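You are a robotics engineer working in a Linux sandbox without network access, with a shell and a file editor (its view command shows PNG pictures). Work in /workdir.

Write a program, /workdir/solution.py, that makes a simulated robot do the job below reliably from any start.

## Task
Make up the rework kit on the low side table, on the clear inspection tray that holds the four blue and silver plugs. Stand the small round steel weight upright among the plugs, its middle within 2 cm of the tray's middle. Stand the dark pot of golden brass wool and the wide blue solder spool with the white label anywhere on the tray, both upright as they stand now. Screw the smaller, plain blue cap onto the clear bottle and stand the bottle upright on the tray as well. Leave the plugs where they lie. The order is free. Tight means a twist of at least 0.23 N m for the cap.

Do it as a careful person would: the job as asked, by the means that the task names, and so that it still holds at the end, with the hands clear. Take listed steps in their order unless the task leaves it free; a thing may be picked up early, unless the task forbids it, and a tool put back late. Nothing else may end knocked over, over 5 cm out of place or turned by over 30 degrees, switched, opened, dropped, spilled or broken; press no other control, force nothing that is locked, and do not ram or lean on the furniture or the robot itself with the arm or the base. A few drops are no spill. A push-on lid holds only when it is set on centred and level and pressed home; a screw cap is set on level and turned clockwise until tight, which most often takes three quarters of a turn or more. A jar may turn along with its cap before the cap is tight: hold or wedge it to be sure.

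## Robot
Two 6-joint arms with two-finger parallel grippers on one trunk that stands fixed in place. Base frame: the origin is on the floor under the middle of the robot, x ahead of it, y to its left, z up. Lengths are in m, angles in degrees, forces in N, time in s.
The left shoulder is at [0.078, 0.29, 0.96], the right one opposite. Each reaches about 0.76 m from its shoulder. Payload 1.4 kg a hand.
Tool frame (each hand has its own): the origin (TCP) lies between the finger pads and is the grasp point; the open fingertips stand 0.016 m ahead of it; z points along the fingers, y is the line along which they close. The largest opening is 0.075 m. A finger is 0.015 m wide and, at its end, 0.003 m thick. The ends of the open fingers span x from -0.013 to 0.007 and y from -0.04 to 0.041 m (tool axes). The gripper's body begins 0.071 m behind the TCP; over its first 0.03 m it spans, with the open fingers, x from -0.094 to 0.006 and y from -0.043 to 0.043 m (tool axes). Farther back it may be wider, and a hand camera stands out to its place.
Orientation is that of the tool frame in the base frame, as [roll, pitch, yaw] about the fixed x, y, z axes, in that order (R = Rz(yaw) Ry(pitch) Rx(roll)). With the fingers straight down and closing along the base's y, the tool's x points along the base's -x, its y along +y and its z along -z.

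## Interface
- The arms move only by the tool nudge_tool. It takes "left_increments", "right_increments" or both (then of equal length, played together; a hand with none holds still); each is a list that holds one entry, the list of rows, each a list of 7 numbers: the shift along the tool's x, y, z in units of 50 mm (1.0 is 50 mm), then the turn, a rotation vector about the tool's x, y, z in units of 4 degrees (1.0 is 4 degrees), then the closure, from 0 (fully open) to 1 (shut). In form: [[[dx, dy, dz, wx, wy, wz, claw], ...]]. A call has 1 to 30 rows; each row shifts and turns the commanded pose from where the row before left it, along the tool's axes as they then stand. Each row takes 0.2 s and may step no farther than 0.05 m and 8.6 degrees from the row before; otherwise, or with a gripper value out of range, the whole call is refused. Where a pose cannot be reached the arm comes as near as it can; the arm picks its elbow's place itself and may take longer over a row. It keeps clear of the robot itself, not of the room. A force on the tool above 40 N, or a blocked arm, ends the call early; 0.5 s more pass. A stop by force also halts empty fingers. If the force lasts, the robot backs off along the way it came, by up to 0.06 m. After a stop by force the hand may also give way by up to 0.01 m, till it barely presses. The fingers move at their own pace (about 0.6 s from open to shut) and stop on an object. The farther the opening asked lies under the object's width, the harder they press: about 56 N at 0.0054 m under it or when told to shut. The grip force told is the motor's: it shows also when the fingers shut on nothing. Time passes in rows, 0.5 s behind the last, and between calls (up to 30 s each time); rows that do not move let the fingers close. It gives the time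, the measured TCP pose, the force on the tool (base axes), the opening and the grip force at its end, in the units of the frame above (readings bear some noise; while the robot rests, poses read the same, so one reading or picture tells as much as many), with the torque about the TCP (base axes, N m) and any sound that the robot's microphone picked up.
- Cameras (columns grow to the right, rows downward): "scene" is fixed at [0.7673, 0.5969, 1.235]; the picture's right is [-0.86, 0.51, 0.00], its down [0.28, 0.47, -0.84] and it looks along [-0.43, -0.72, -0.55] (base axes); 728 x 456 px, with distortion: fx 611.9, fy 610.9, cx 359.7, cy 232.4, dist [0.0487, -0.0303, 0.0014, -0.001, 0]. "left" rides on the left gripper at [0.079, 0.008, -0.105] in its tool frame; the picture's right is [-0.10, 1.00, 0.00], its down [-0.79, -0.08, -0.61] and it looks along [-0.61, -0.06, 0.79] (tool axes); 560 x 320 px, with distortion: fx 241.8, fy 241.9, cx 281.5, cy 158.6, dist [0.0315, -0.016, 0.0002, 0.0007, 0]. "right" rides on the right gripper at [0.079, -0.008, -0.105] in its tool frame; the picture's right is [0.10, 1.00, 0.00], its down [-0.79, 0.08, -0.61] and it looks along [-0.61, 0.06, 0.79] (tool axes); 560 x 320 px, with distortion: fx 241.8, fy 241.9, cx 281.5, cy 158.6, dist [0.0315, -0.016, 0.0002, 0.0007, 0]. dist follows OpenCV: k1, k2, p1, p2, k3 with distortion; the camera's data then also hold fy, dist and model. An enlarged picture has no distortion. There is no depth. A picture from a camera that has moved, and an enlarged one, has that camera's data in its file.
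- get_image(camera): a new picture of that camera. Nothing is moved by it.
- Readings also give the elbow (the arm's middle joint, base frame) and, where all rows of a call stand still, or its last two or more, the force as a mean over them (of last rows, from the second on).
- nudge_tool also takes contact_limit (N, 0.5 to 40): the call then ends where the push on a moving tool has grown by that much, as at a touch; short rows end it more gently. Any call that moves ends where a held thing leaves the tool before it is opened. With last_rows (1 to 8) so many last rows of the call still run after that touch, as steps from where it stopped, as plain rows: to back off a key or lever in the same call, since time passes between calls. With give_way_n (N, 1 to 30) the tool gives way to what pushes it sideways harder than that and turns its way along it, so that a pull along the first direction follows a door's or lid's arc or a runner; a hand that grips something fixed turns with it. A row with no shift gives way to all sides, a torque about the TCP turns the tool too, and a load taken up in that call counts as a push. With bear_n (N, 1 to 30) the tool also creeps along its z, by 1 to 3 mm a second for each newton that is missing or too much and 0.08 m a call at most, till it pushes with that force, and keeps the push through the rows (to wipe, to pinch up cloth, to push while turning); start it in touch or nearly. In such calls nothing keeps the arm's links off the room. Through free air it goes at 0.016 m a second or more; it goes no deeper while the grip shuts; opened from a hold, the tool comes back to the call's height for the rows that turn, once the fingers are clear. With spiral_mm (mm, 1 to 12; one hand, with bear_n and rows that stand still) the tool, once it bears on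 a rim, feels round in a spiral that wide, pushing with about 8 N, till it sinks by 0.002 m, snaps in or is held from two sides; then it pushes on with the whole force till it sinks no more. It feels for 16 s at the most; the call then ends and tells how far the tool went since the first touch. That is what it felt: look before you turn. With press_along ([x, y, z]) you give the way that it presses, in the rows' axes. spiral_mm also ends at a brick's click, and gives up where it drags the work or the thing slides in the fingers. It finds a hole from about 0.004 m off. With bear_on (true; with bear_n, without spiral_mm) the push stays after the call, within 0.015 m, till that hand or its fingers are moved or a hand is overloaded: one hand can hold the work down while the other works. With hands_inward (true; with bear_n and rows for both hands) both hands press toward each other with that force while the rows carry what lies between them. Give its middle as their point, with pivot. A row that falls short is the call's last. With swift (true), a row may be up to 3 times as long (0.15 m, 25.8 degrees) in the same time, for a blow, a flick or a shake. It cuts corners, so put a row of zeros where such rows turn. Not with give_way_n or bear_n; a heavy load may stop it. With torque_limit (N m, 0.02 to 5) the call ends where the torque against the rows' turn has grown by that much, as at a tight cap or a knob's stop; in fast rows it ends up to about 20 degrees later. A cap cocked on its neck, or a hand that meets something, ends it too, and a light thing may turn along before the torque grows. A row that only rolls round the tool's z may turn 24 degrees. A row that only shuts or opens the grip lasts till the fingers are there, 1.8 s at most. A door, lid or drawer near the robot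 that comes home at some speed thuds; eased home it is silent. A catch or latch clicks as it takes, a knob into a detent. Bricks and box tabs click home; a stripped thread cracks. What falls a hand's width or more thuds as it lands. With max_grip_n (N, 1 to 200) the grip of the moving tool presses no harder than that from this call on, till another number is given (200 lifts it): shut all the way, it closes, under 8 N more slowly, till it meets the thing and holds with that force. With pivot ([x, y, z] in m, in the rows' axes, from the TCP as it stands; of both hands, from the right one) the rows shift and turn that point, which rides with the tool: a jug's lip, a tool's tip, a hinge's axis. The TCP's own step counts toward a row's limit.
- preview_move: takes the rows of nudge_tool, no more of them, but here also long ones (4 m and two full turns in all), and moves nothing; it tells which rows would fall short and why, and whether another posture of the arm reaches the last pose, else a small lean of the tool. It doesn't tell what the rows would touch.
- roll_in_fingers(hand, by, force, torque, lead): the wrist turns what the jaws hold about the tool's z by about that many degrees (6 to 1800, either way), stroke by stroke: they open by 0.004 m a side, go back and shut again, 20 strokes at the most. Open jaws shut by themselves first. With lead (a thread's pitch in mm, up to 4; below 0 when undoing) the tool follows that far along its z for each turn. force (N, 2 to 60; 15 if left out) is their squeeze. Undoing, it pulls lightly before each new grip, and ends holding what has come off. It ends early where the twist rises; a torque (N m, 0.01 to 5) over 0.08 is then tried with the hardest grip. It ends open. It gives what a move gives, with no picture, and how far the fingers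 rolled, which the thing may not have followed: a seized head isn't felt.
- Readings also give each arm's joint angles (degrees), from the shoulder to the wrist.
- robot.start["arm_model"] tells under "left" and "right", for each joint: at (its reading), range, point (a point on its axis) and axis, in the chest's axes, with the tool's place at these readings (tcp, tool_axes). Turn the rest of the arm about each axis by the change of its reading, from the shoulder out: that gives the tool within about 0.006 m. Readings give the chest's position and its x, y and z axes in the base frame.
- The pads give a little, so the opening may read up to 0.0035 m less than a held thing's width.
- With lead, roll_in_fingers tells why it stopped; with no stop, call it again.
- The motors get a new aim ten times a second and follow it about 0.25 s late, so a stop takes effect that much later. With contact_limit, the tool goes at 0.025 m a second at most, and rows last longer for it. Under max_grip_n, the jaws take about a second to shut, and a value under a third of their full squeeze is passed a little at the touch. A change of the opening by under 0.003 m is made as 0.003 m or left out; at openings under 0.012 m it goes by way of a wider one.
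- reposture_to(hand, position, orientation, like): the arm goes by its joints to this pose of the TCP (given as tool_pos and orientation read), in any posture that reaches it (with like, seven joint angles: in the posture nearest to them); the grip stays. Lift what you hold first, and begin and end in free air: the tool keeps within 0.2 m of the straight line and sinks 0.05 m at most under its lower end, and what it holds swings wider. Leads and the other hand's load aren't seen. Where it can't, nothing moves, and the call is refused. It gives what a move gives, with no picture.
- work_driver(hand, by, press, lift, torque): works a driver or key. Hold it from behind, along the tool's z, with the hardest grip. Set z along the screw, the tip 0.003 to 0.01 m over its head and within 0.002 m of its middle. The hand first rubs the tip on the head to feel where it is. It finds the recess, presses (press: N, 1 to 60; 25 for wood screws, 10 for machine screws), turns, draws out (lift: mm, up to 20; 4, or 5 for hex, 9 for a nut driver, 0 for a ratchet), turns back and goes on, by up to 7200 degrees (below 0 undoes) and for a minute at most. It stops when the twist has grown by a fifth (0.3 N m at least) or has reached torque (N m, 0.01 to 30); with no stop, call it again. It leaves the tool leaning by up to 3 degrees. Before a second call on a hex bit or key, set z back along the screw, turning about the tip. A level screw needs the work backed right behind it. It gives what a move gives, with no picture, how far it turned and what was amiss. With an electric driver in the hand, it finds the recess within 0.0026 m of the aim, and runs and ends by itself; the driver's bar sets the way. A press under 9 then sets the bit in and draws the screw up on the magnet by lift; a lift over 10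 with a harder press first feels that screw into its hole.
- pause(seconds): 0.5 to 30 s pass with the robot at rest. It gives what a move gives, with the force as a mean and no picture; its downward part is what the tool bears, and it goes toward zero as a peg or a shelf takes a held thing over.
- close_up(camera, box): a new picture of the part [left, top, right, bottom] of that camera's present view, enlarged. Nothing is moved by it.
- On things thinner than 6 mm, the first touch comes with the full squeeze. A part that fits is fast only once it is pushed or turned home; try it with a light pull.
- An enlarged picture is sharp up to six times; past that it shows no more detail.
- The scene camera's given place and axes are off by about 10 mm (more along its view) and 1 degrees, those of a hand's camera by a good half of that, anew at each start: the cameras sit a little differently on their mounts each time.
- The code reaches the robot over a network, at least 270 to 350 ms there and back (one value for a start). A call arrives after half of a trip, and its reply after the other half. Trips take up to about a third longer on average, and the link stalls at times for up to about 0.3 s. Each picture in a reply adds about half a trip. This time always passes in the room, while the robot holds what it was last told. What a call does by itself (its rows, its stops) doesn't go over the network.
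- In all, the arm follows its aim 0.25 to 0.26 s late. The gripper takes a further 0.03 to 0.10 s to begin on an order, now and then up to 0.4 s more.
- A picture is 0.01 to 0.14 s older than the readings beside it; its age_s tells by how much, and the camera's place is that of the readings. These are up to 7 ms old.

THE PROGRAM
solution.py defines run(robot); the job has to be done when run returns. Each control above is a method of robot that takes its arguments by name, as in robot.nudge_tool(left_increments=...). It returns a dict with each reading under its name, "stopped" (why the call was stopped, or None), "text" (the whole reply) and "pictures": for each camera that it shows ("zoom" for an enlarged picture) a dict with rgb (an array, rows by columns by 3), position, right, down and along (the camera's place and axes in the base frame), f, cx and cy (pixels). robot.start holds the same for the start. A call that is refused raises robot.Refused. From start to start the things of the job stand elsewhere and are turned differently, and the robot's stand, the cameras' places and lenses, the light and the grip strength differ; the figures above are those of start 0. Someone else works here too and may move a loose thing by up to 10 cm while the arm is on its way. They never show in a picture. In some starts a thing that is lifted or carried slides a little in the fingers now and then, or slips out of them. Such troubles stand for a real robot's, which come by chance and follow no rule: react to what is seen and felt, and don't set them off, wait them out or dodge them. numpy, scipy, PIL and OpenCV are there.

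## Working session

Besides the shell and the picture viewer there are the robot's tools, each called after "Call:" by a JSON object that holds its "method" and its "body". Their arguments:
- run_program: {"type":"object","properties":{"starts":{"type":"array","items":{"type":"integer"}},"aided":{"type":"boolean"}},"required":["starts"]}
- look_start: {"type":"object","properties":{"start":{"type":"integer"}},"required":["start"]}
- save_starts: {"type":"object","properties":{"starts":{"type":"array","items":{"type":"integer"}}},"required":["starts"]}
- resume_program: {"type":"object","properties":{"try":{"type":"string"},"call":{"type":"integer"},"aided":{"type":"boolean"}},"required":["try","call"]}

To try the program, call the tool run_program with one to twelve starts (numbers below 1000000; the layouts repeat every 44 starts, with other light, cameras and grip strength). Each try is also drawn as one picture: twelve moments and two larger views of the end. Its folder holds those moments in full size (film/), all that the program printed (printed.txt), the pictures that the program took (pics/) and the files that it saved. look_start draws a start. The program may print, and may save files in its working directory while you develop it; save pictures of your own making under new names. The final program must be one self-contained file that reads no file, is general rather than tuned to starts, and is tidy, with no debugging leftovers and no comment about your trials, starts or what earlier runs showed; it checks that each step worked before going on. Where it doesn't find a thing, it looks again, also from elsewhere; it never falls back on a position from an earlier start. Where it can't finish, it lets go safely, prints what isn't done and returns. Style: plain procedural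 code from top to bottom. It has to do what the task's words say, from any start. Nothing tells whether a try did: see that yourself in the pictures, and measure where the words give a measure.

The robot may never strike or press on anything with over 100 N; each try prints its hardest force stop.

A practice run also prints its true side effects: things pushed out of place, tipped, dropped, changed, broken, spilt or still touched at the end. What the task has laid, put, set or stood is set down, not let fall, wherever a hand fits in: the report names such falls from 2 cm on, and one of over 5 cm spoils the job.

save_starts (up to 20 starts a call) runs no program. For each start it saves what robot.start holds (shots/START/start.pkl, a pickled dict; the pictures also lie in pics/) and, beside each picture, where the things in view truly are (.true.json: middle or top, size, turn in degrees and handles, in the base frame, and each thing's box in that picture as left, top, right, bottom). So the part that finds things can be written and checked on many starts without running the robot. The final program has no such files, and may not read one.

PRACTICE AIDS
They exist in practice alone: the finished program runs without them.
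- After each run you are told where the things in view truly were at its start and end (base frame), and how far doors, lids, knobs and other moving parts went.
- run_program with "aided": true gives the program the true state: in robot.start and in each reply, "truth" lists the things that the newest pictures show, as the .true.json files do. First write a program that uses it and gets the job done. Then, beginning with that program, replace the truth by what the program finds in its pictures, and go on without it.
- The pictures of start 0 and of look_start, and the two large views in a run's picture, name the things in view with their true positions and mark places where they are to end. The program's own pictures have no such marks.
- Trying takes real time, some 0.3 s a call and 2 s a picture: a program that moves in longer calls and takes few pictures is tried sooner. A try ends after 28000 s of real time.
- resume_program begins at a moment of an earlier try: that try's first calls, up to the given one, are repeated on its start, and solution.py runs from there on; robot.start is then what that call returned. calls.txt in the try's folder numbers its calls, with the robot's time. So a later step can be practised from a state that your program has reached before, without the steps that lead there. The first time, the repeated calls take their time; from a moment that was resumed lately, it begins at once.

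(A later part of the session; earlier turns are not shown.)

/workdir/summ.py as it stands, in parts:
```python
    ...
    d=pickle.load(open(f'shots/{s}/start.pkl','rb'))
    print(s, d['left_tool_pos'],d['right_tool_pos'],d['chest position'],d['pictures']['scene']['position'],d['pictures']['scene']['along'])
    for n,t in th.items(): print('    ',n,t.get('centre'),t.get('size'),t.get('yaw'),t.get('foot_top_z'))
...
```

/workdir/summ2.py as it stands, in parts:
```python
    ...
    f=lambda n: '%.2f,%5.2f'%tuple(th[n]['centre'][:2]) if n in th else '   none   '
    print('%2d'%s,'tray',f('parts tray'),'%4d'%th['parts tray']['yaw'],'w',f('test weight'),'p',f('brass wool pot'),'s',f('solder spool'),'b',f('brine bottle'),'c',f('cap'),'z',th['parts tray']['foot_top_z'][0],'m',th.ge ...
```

View /tmp/m0.png

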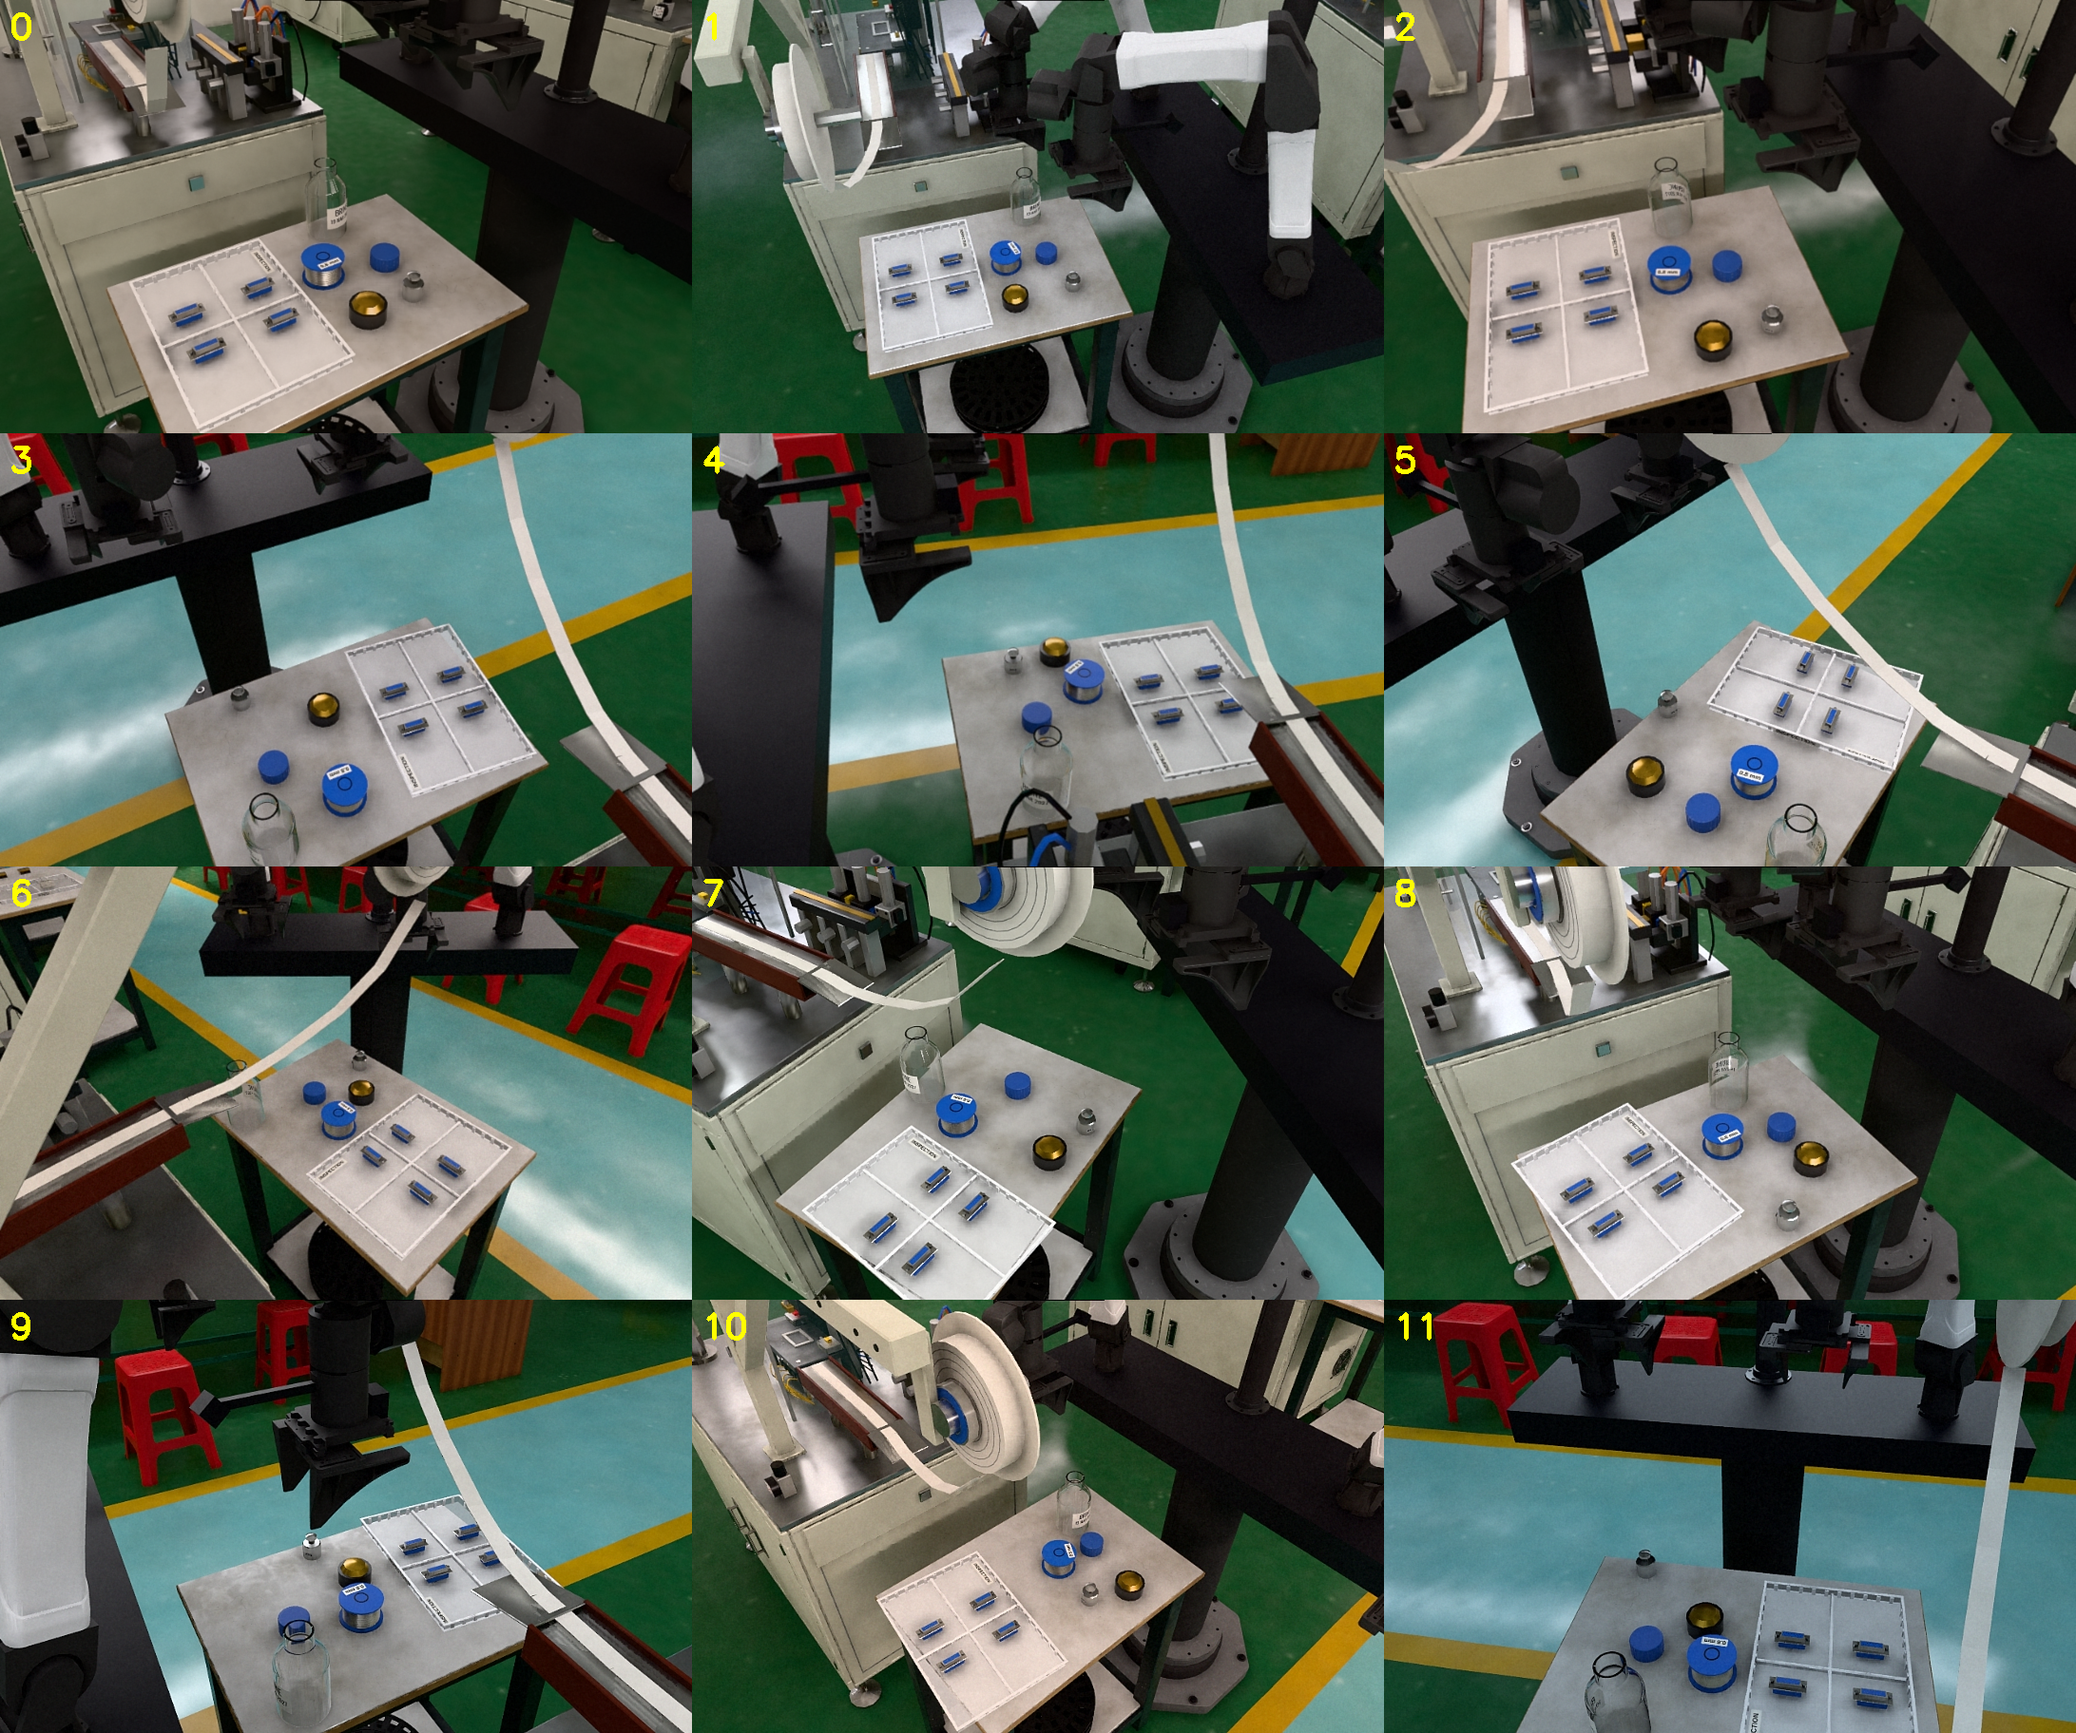

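View /tmp/m1.png

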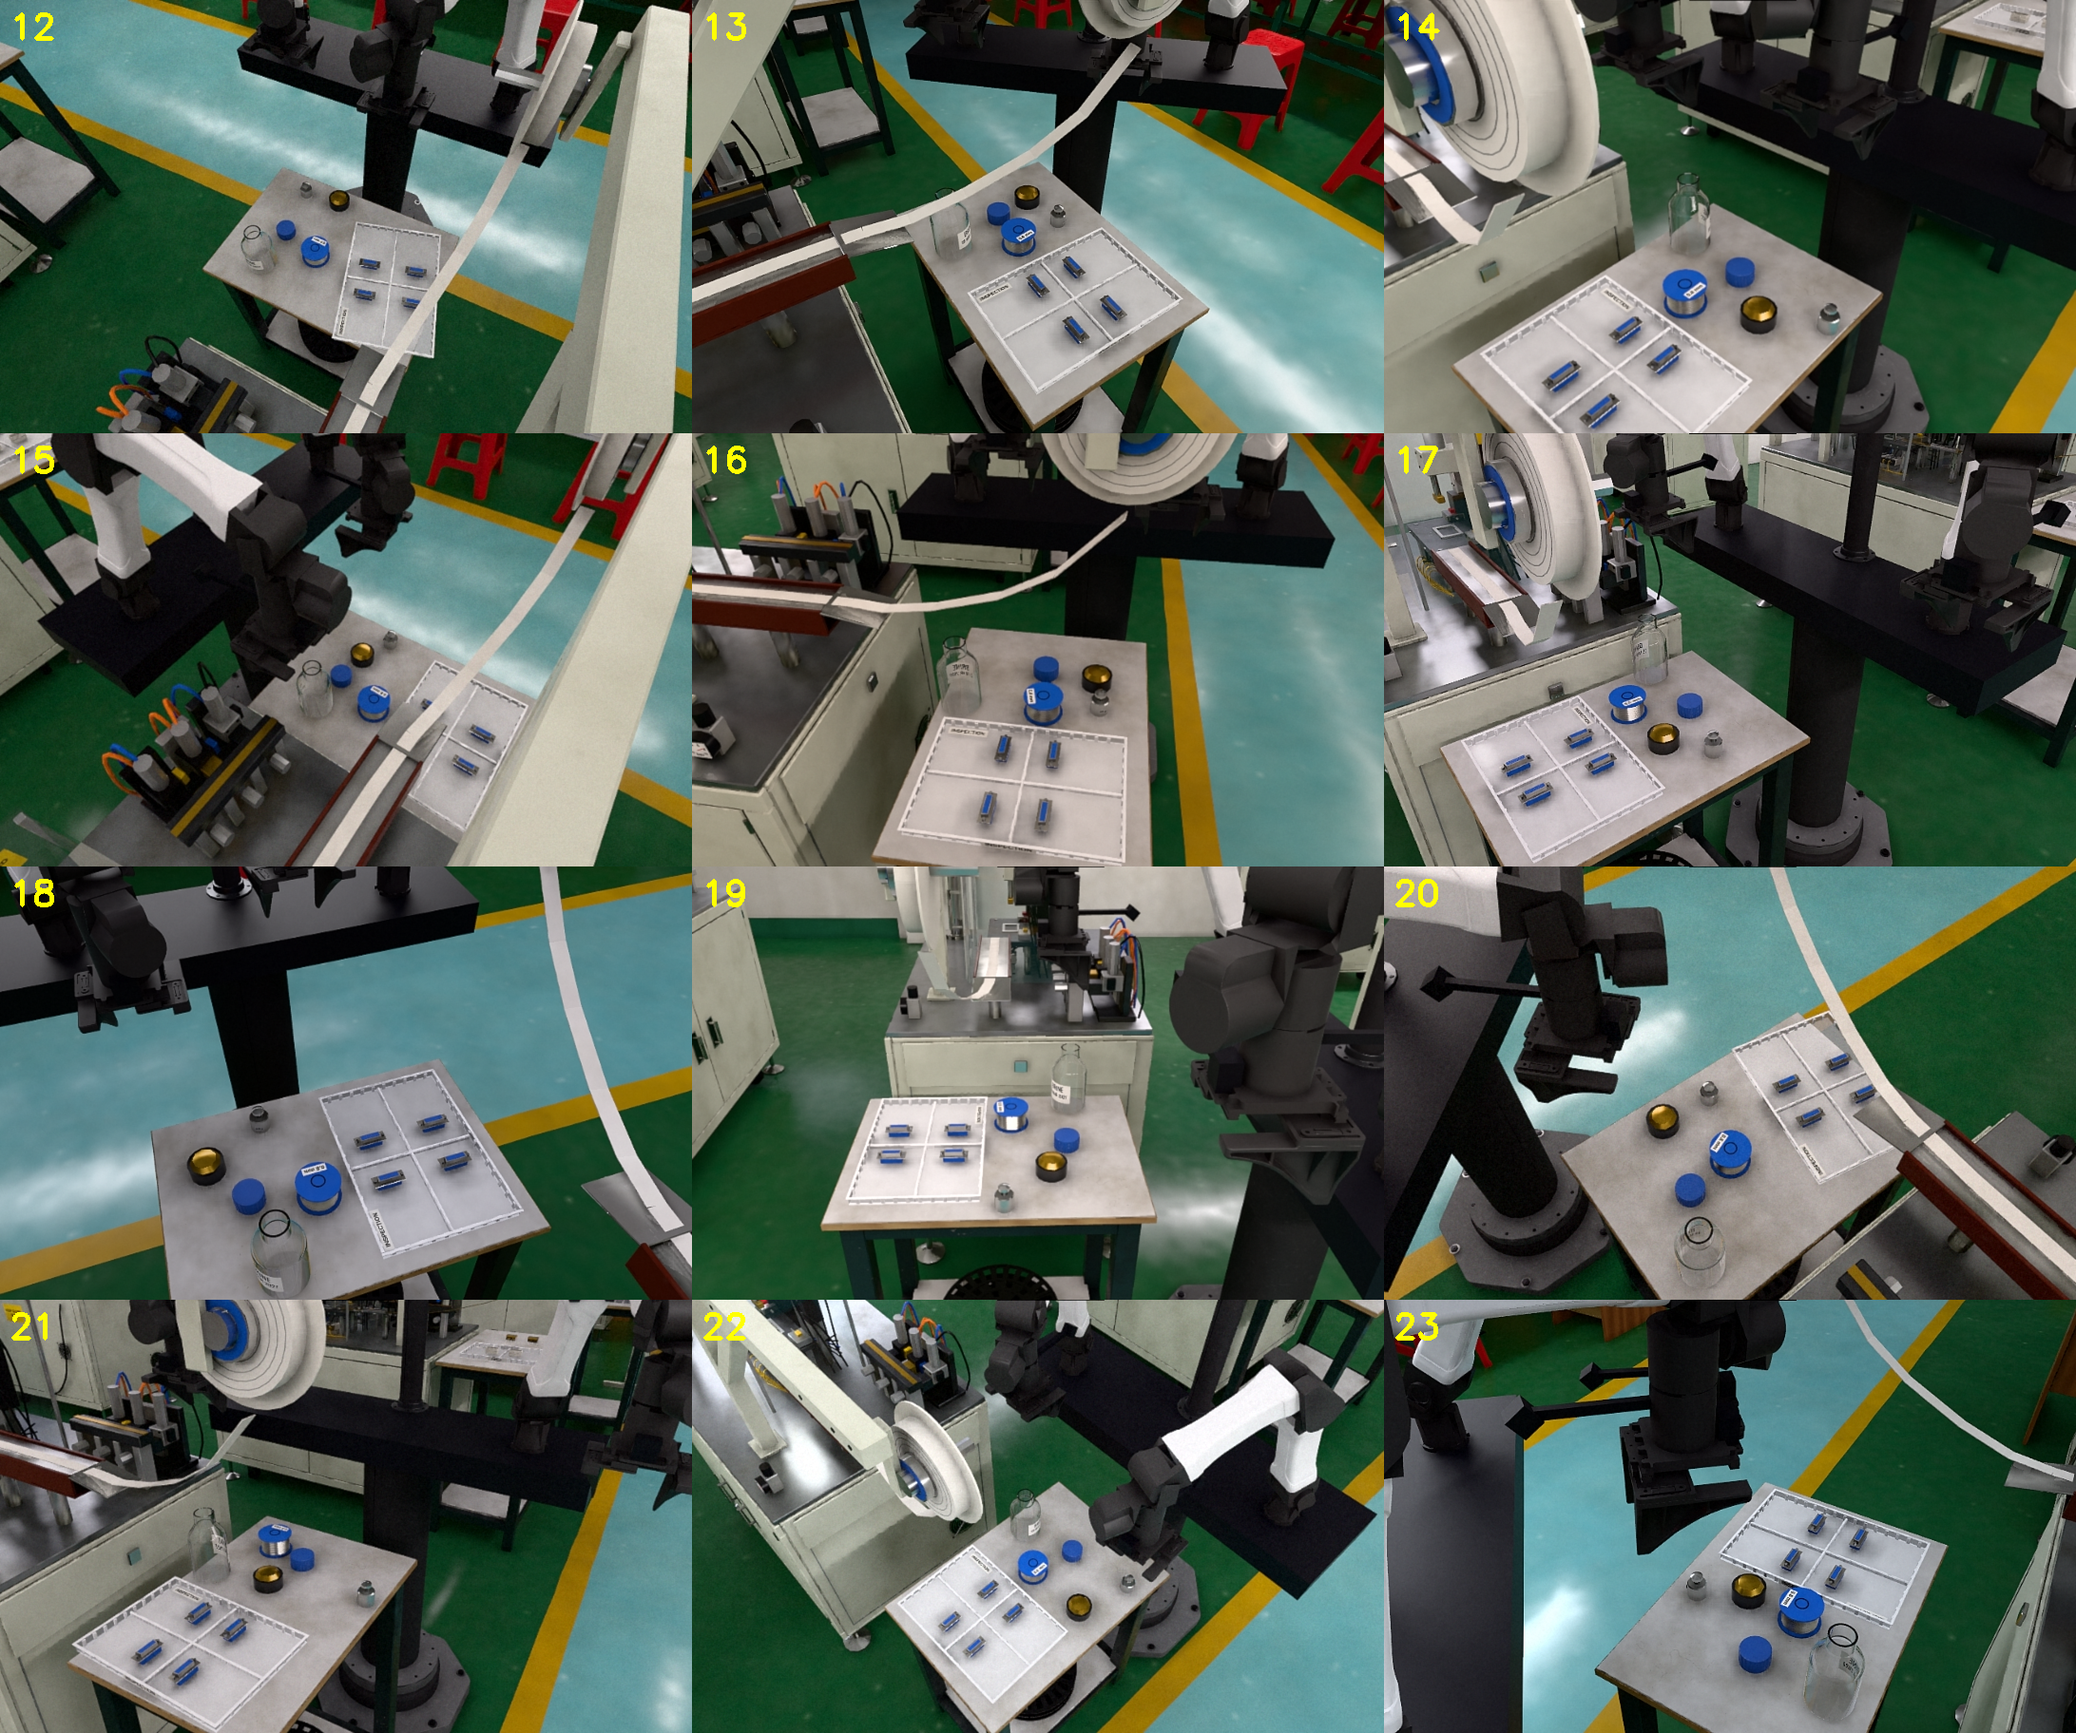

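View /tmp/m2.png

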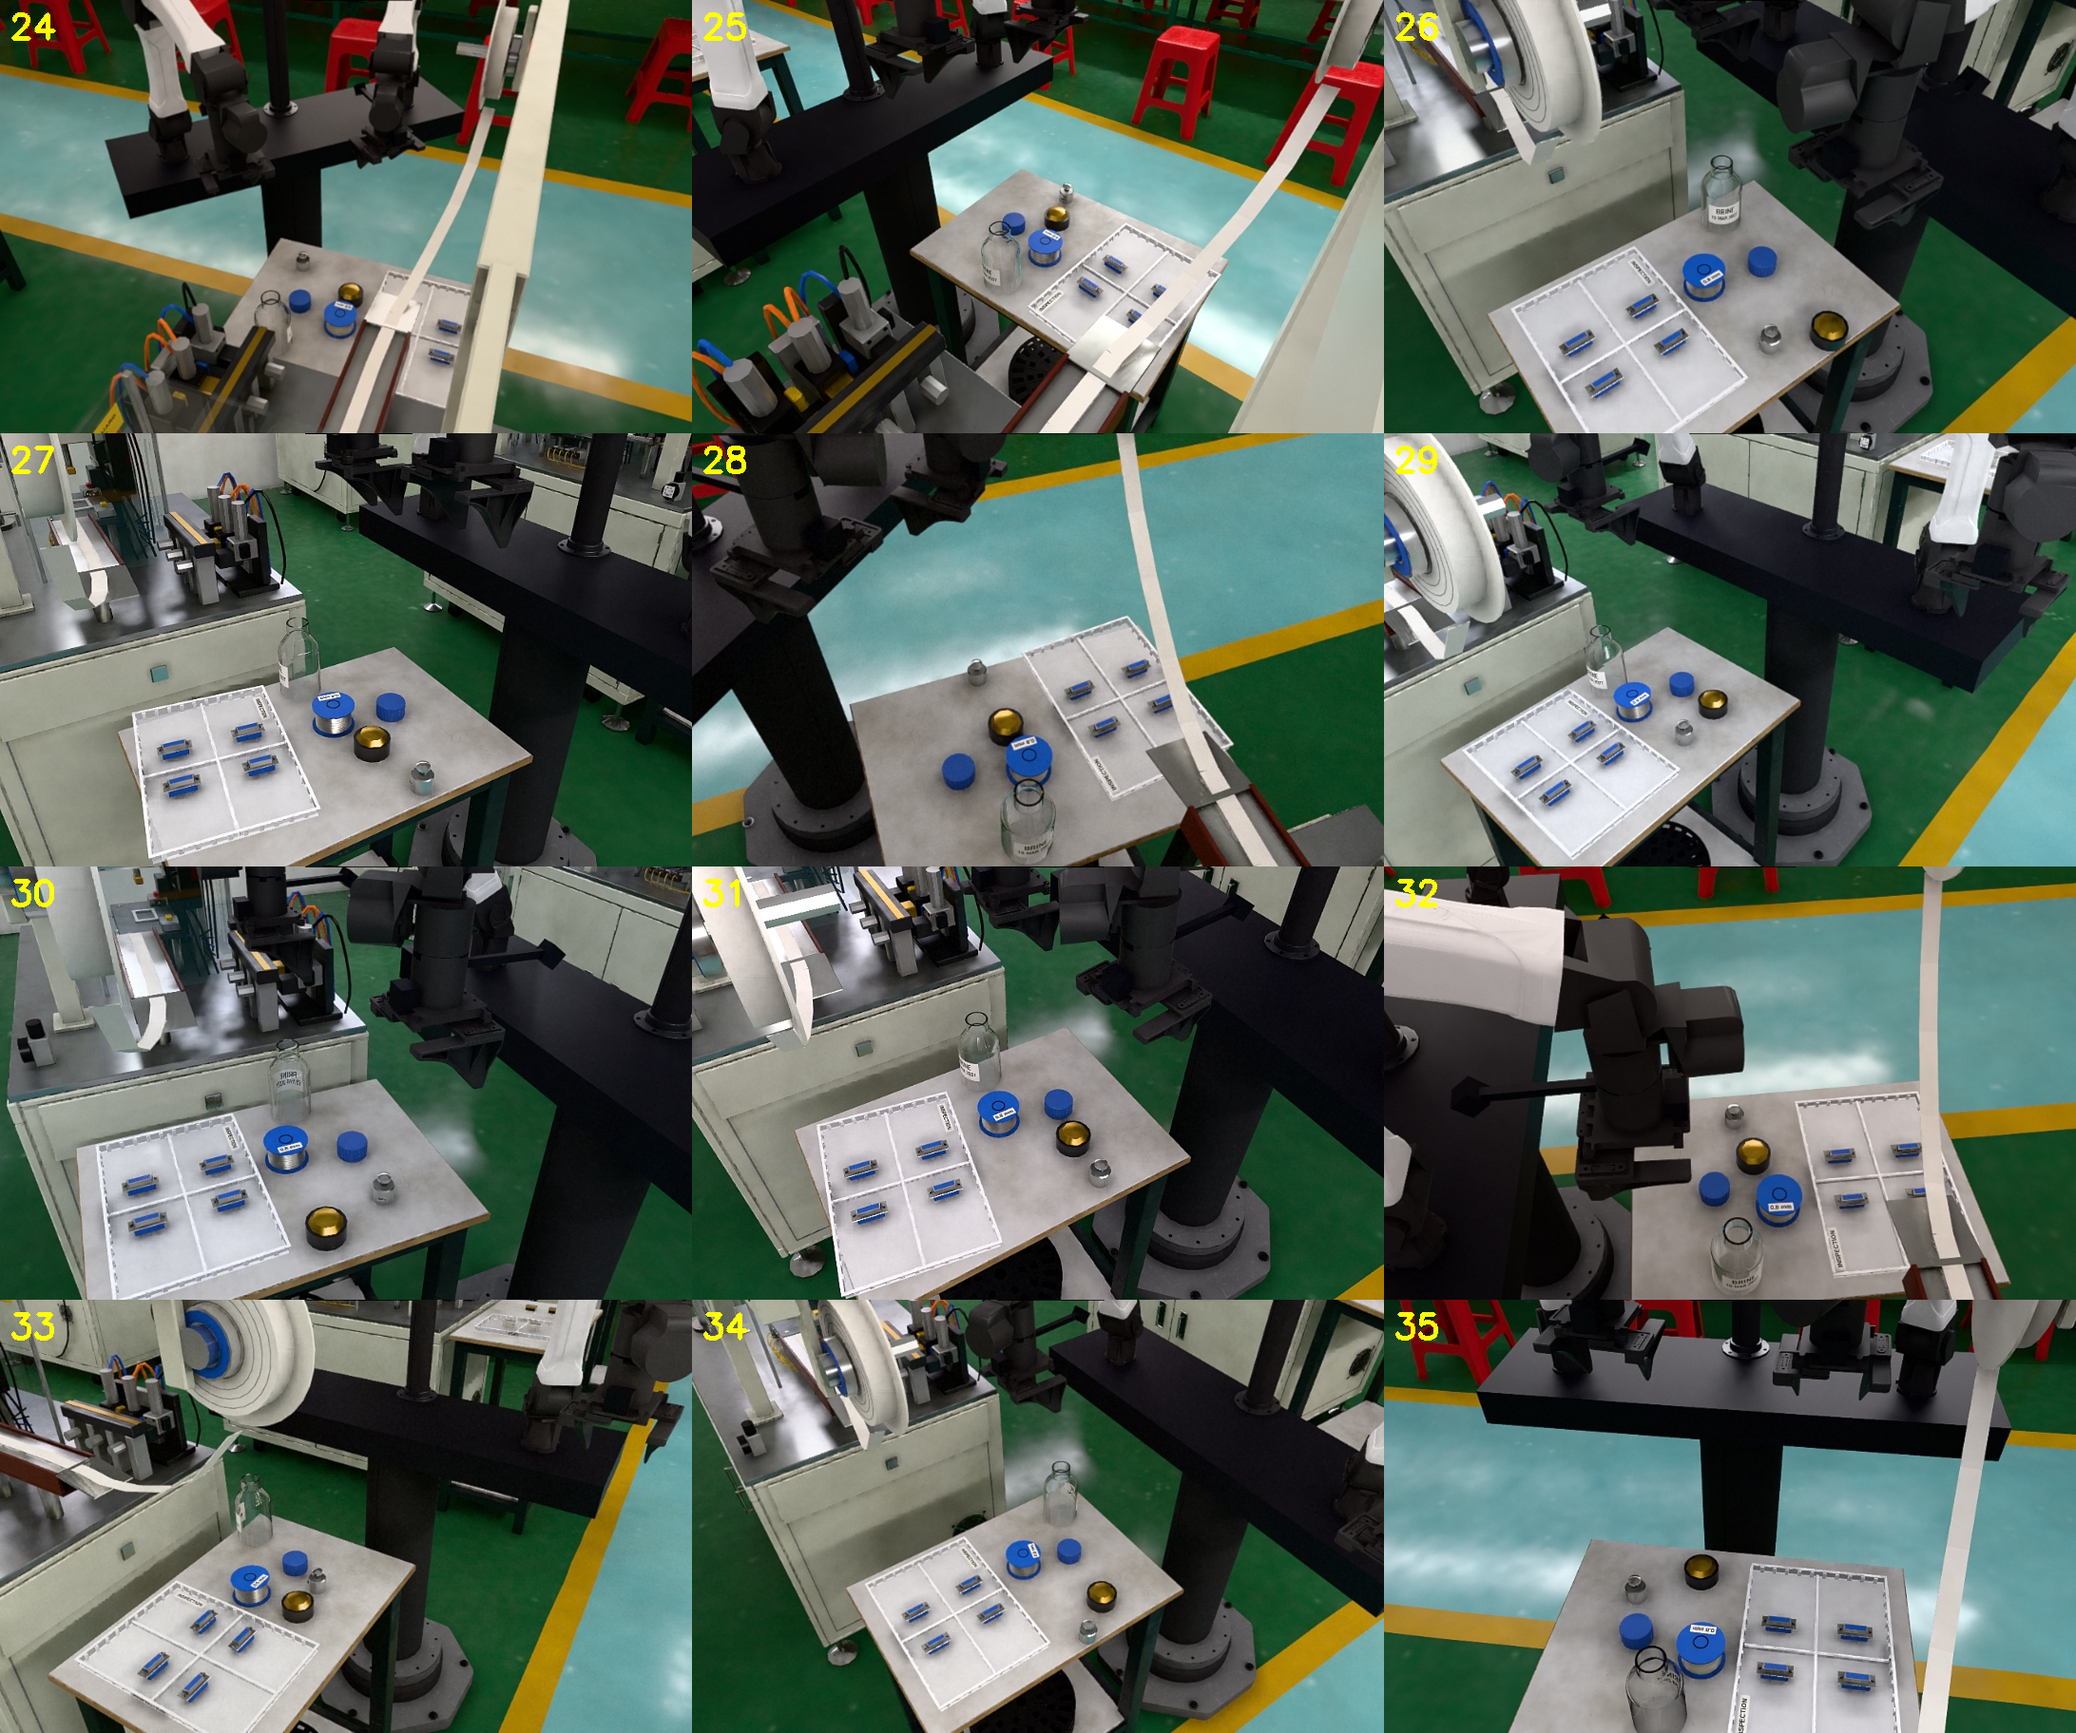

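View /tmp/m3.png

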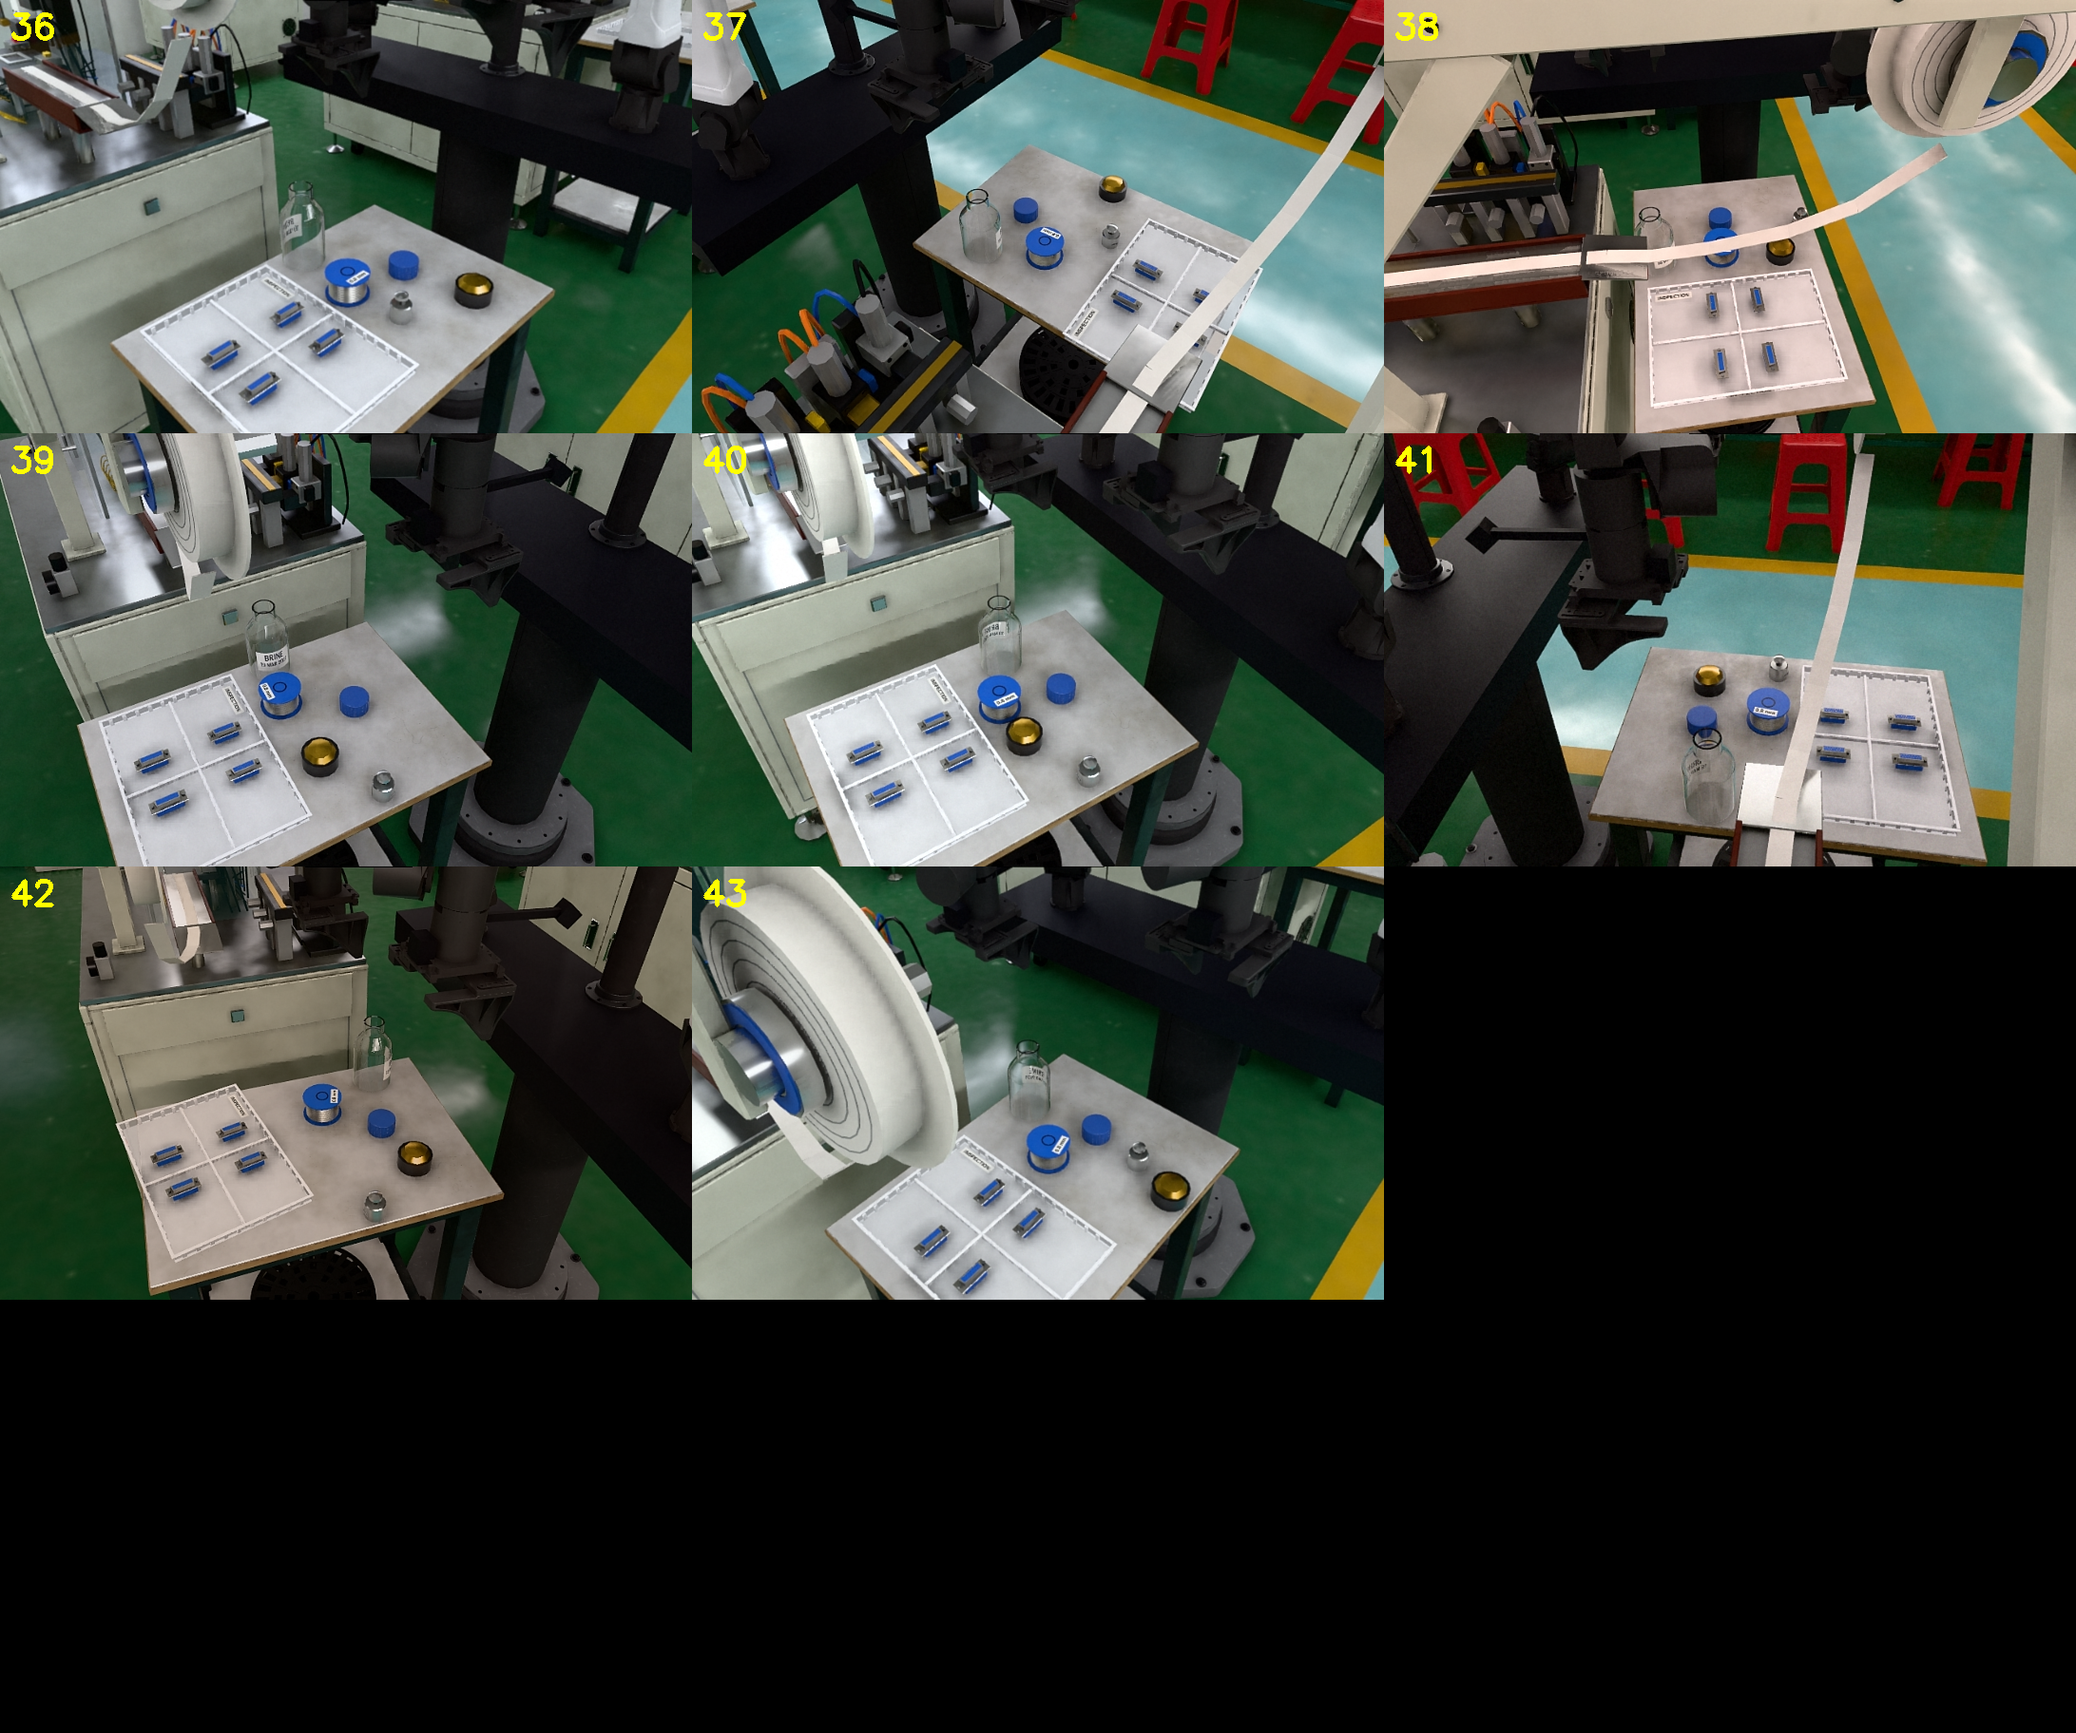

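```bash
cd /workdir; cat > solution.py <<'E'
import numpy as np, pickle, time
def show(tag, r):
    print('==',tag, 'keys', [k for k in r if k not in('text',)], 'pics', list(r.get('pictures',{}) or {}))
    print(r['text'])
def run(robot):
    print([a for a in dir(robot) if not a.startswith('_')])
    print(robot.start.get('truth'))
    r=robot.nudge_tool(left_increments=[[[0,0,0.5,0,0,0,0]]*4]); show('down 0.1',r)
    for i in range(3):
        r=robot.nudge_tool(left_increments=[[[0,0,0,0,0,0,0]]*2]); print(r['time'],r['left_tool_pos'],r['left_orientation'],r['left_contact_force'])
    for i in range(6):
        r=robot.nudge_tool(left_increments=[[[-0.04,0,0,0,0,0,0]]]); print(r['time'],r['left_tool_pos'],r['left_orientation'],r['left_contact_force'])
    for i in range(6):
        r=robot.nudge_tool(left_increments=[[[0,0,-0.04,0,0,0,0]]]); print(r['time'],r['left_tool_pos'],r['left_orientation'],r['left_contact_force'])
    r=robot.preview_move(left_increments=[[[-8,0,0,0,0,0,0]]]); show('preview',r)
    r=robot.get_image(camera='left'); show('img',r); print(r.get('truth'))
    r=robot.close_up(camera='left',box=[200,60,360,200]); show('zoom',r)
    print({k:(v if k!='rgb' else v.shape) for k,v in r['pictures']['zoom'].items()})
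    r=robot.close_up(camera='left',box=[0,0,560,320])
    print({k:(v if k!='rgb' else v.shape) for k,v in r['pictures']['zoom'].items()})
    r=robot.close_up(camera='scene',box=[120,150,540,456])
    print({k:(v if k!='rgb' else v.shape) for k,v in r['pictures']['zoom'].items()})
    r=robot.close_up(camera='scene',box=[300,150,460,350])
    print({k:(v if k!='rgb' else v.shape) for k,v in r['pictures']['zoom'].items()})
    r=robot.pause(seconds=0.5); show('pause',r)
    r=robot.reposture_to(hand='left',position=[0.36,0.10,0.85],orientation=[180,0,180]); show('repost',r)
    r=robot.roll_in_fingers(hand='left',by=120,lead=3); show('roll',r)
E
```

```text
(no output)
```

Call:
{"method": "run_program", "body": {"starts": [0], "aided": true}}

```text
start 0: the program ran to its end; ended at 30 s after 25 calls; force stops 0; side effects: none; picture: runs/004_start0/film.png
truly, at the start (base frame, m): test weight middle [0.358, 0.105, 0.682], turned -55.0 degrees; parts tray middle [0.61, 0.019, 0.668], turned 90.0 degrees; brass wool pot middle [0.44, 0.107, 0.678], turned -159.0 degrees; solder spool middle [0.45, -0.006, 0.68], turned 180.0 degrees; brine bottle middle [0.383, -0.112, 0.728], turned -158.0 degrees; cap middle [0.35, 0.019, 0.673], turned 90.0 degrees; inspection machine take-up spool middle [0.649, 0.03, 1.175], turned to 0.0 degrees (shut 0.0, open 360.0); data plug middle [0.555, 0.059, 0.674], turned 180.0 degrees; data plug middle [0.555, -0.021, 0.674], turned 180.0 degrees
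truly, at the end (base frame, m): test weight middle [0.358, 0.105, 0.682], turned -55.0 degrees; parts tray middle [0.61, 0.019, 0.668], turned 90.0 degrees; brass wool pot middle [0.44, 0.107, 0.678], turned -159.0 degrees; solder spool middle [0.45, -0.006, 0.68], turned 180.0 degrees; brine bottle middle [0.383, -0.112, 0.728], turned -158.0 degrees; cap middle [0.35, 0.019, 0.673], turned 90.0 degrees; data plug middle [0.555, 0.059, 0.674], turned 180.0 degrees; data plug middle [0.555, -0.021, 0.674], turned 180.0 degrees; data plug middle [0.665, 0.059, 0.674], turned 180.0 degrees; data plug middle [0.665, -0.021, 0.674], turned -180.0 degrees; inspection machine take-up spool middle [0.649, 0.03, 1.175], turned to 0.0 degrees (shut 0.0, open 360.0)
truly, parts that move: inspection machine take-up spool turns from 0 (shut) to 360 (open) degrees: 0 at the start, 0 to 0 on the way, 0 at the end
, 0.9599]
chest axes: [[1.0, 0.0, 0.0], [0.0, 1.0, 0.0], [0.0, 0.0, 1.0]]
== repost keys ['stopped', 'time', 'left_tool_pos', 'left_orientation', 'left_contact_force', 'left_moment', 'left_grip_width', 'left_grasp_force', 'left_joint angles', 'left_elbow', 'right_tool_pos', 'right_orientation', 'right_contact_force', 'right_moment', 'right_grip_width', 'right_grasp_force', 'right_joint angles', 'right_elbow', 'chest position', 'chest axes', 'truth', 'pictures'] pics []
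time: 23.3
left_tool_pos: [0.3585, 0.1035, 0.8521]
left_orientation: [-180.0, 0.1, 179.8]
left_contact_force: [-4.8, 3.7, 0.3]
left_moment: [0.07, 0.02, -0.02]
left_grip_width: 0.075
left_grasp_force: 0.0
left_joint angles: [29.9, 31.9, 0.0, 93.1, 54.9, 90.1, 29.7]
left_elbow: [0.1981, 0.2199, 1.1838]
right_tool_pos: [0.26, -0.0828, 0.9908]
right_orientation: [179.5, 0.0, 180.0]
right_contact_force: [0.0, 0.3, 0.4]
right_moment: [0.03, 0.01, -0.03]
right_grip_width: 0.075
right_grasp_force: 0.1
right_joint angles: [41.5, 11.6, 0.0, 89.3, 78.7, 89.6, 41.4]
right_elbow: [0.1149, -0.2519, 1.219]
chest position: [0.0002, 0.0001, 0.9599]
chest axes: [[1.0, 0.0, 0.0], [0.0, 1.0, 0.0], [0.0, 0.0, 1.0]]
== roll keys ['stopped', 'time', 'left_tool_pos', 'left_orientation', 'left_contact_force', 'left_mean force', 'left_moment', 'left_grip_width', 'left_grasp_force', 'left_joint angles', 'left_elbow', 'right_tool_pos', 'right_orientation', 'right_contact_force', 'right_mean force', 'right_moment', 'right_grip_width', 'right_grasp_force', 'right_joint angles', 'right_elbow', 'chest position', 'chest axes', 'fingers rolled', 'strokes', 'truth', 'pictures'] pics []
time: 30.2
left_tool_pos: [0.3597, 0.1013, 0.8519]
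left_orientation: [180.0, 0.2, -179.8]
left_contact_force: [-1.4, 0.8, 0.2]
left_mean force: [-1.02, 1.06, 0.45]
left_moment: [-0.03, 0.02, -0.02]
left_grip_width: 0.0
left_grasp_force: 43.4
left_joint angles: [30.1, 32.3, 0.0, 92.5, 55.0, 90.1, 30.2]
left_elbow: [0.1991, 0.219, 1.1831]
right_tool_pos: [0.26, -0.0827, 0.9908]
right_orientation: [179.5, 0.0, -179.9]
right_contact_force: [-0.4, -0.1, -0.7]
right_mean force: [0.03, 0.0, 0.15]
right_moment: [-0.01, 0.0, 0.0]
right_grip_width: 0.075
right_grasp_force: 0.0
right_joint angles: [41.5, 11.6, 0.0, 89.3, 78.7, 89.6, 41.4]
right_elbow: [0.1149, -0.2519, 1.219]
chest position: [0.0002, 0.0001, 0.9599]
chest axes: [[1.0, 0.0, 0.0], [0.0, 1.0, 0.0], [0.0, 0.0, 1.0]]
fingers rolled: 0.0
strokes: 0
stopped: the jaws are shut, and hold nothing
```

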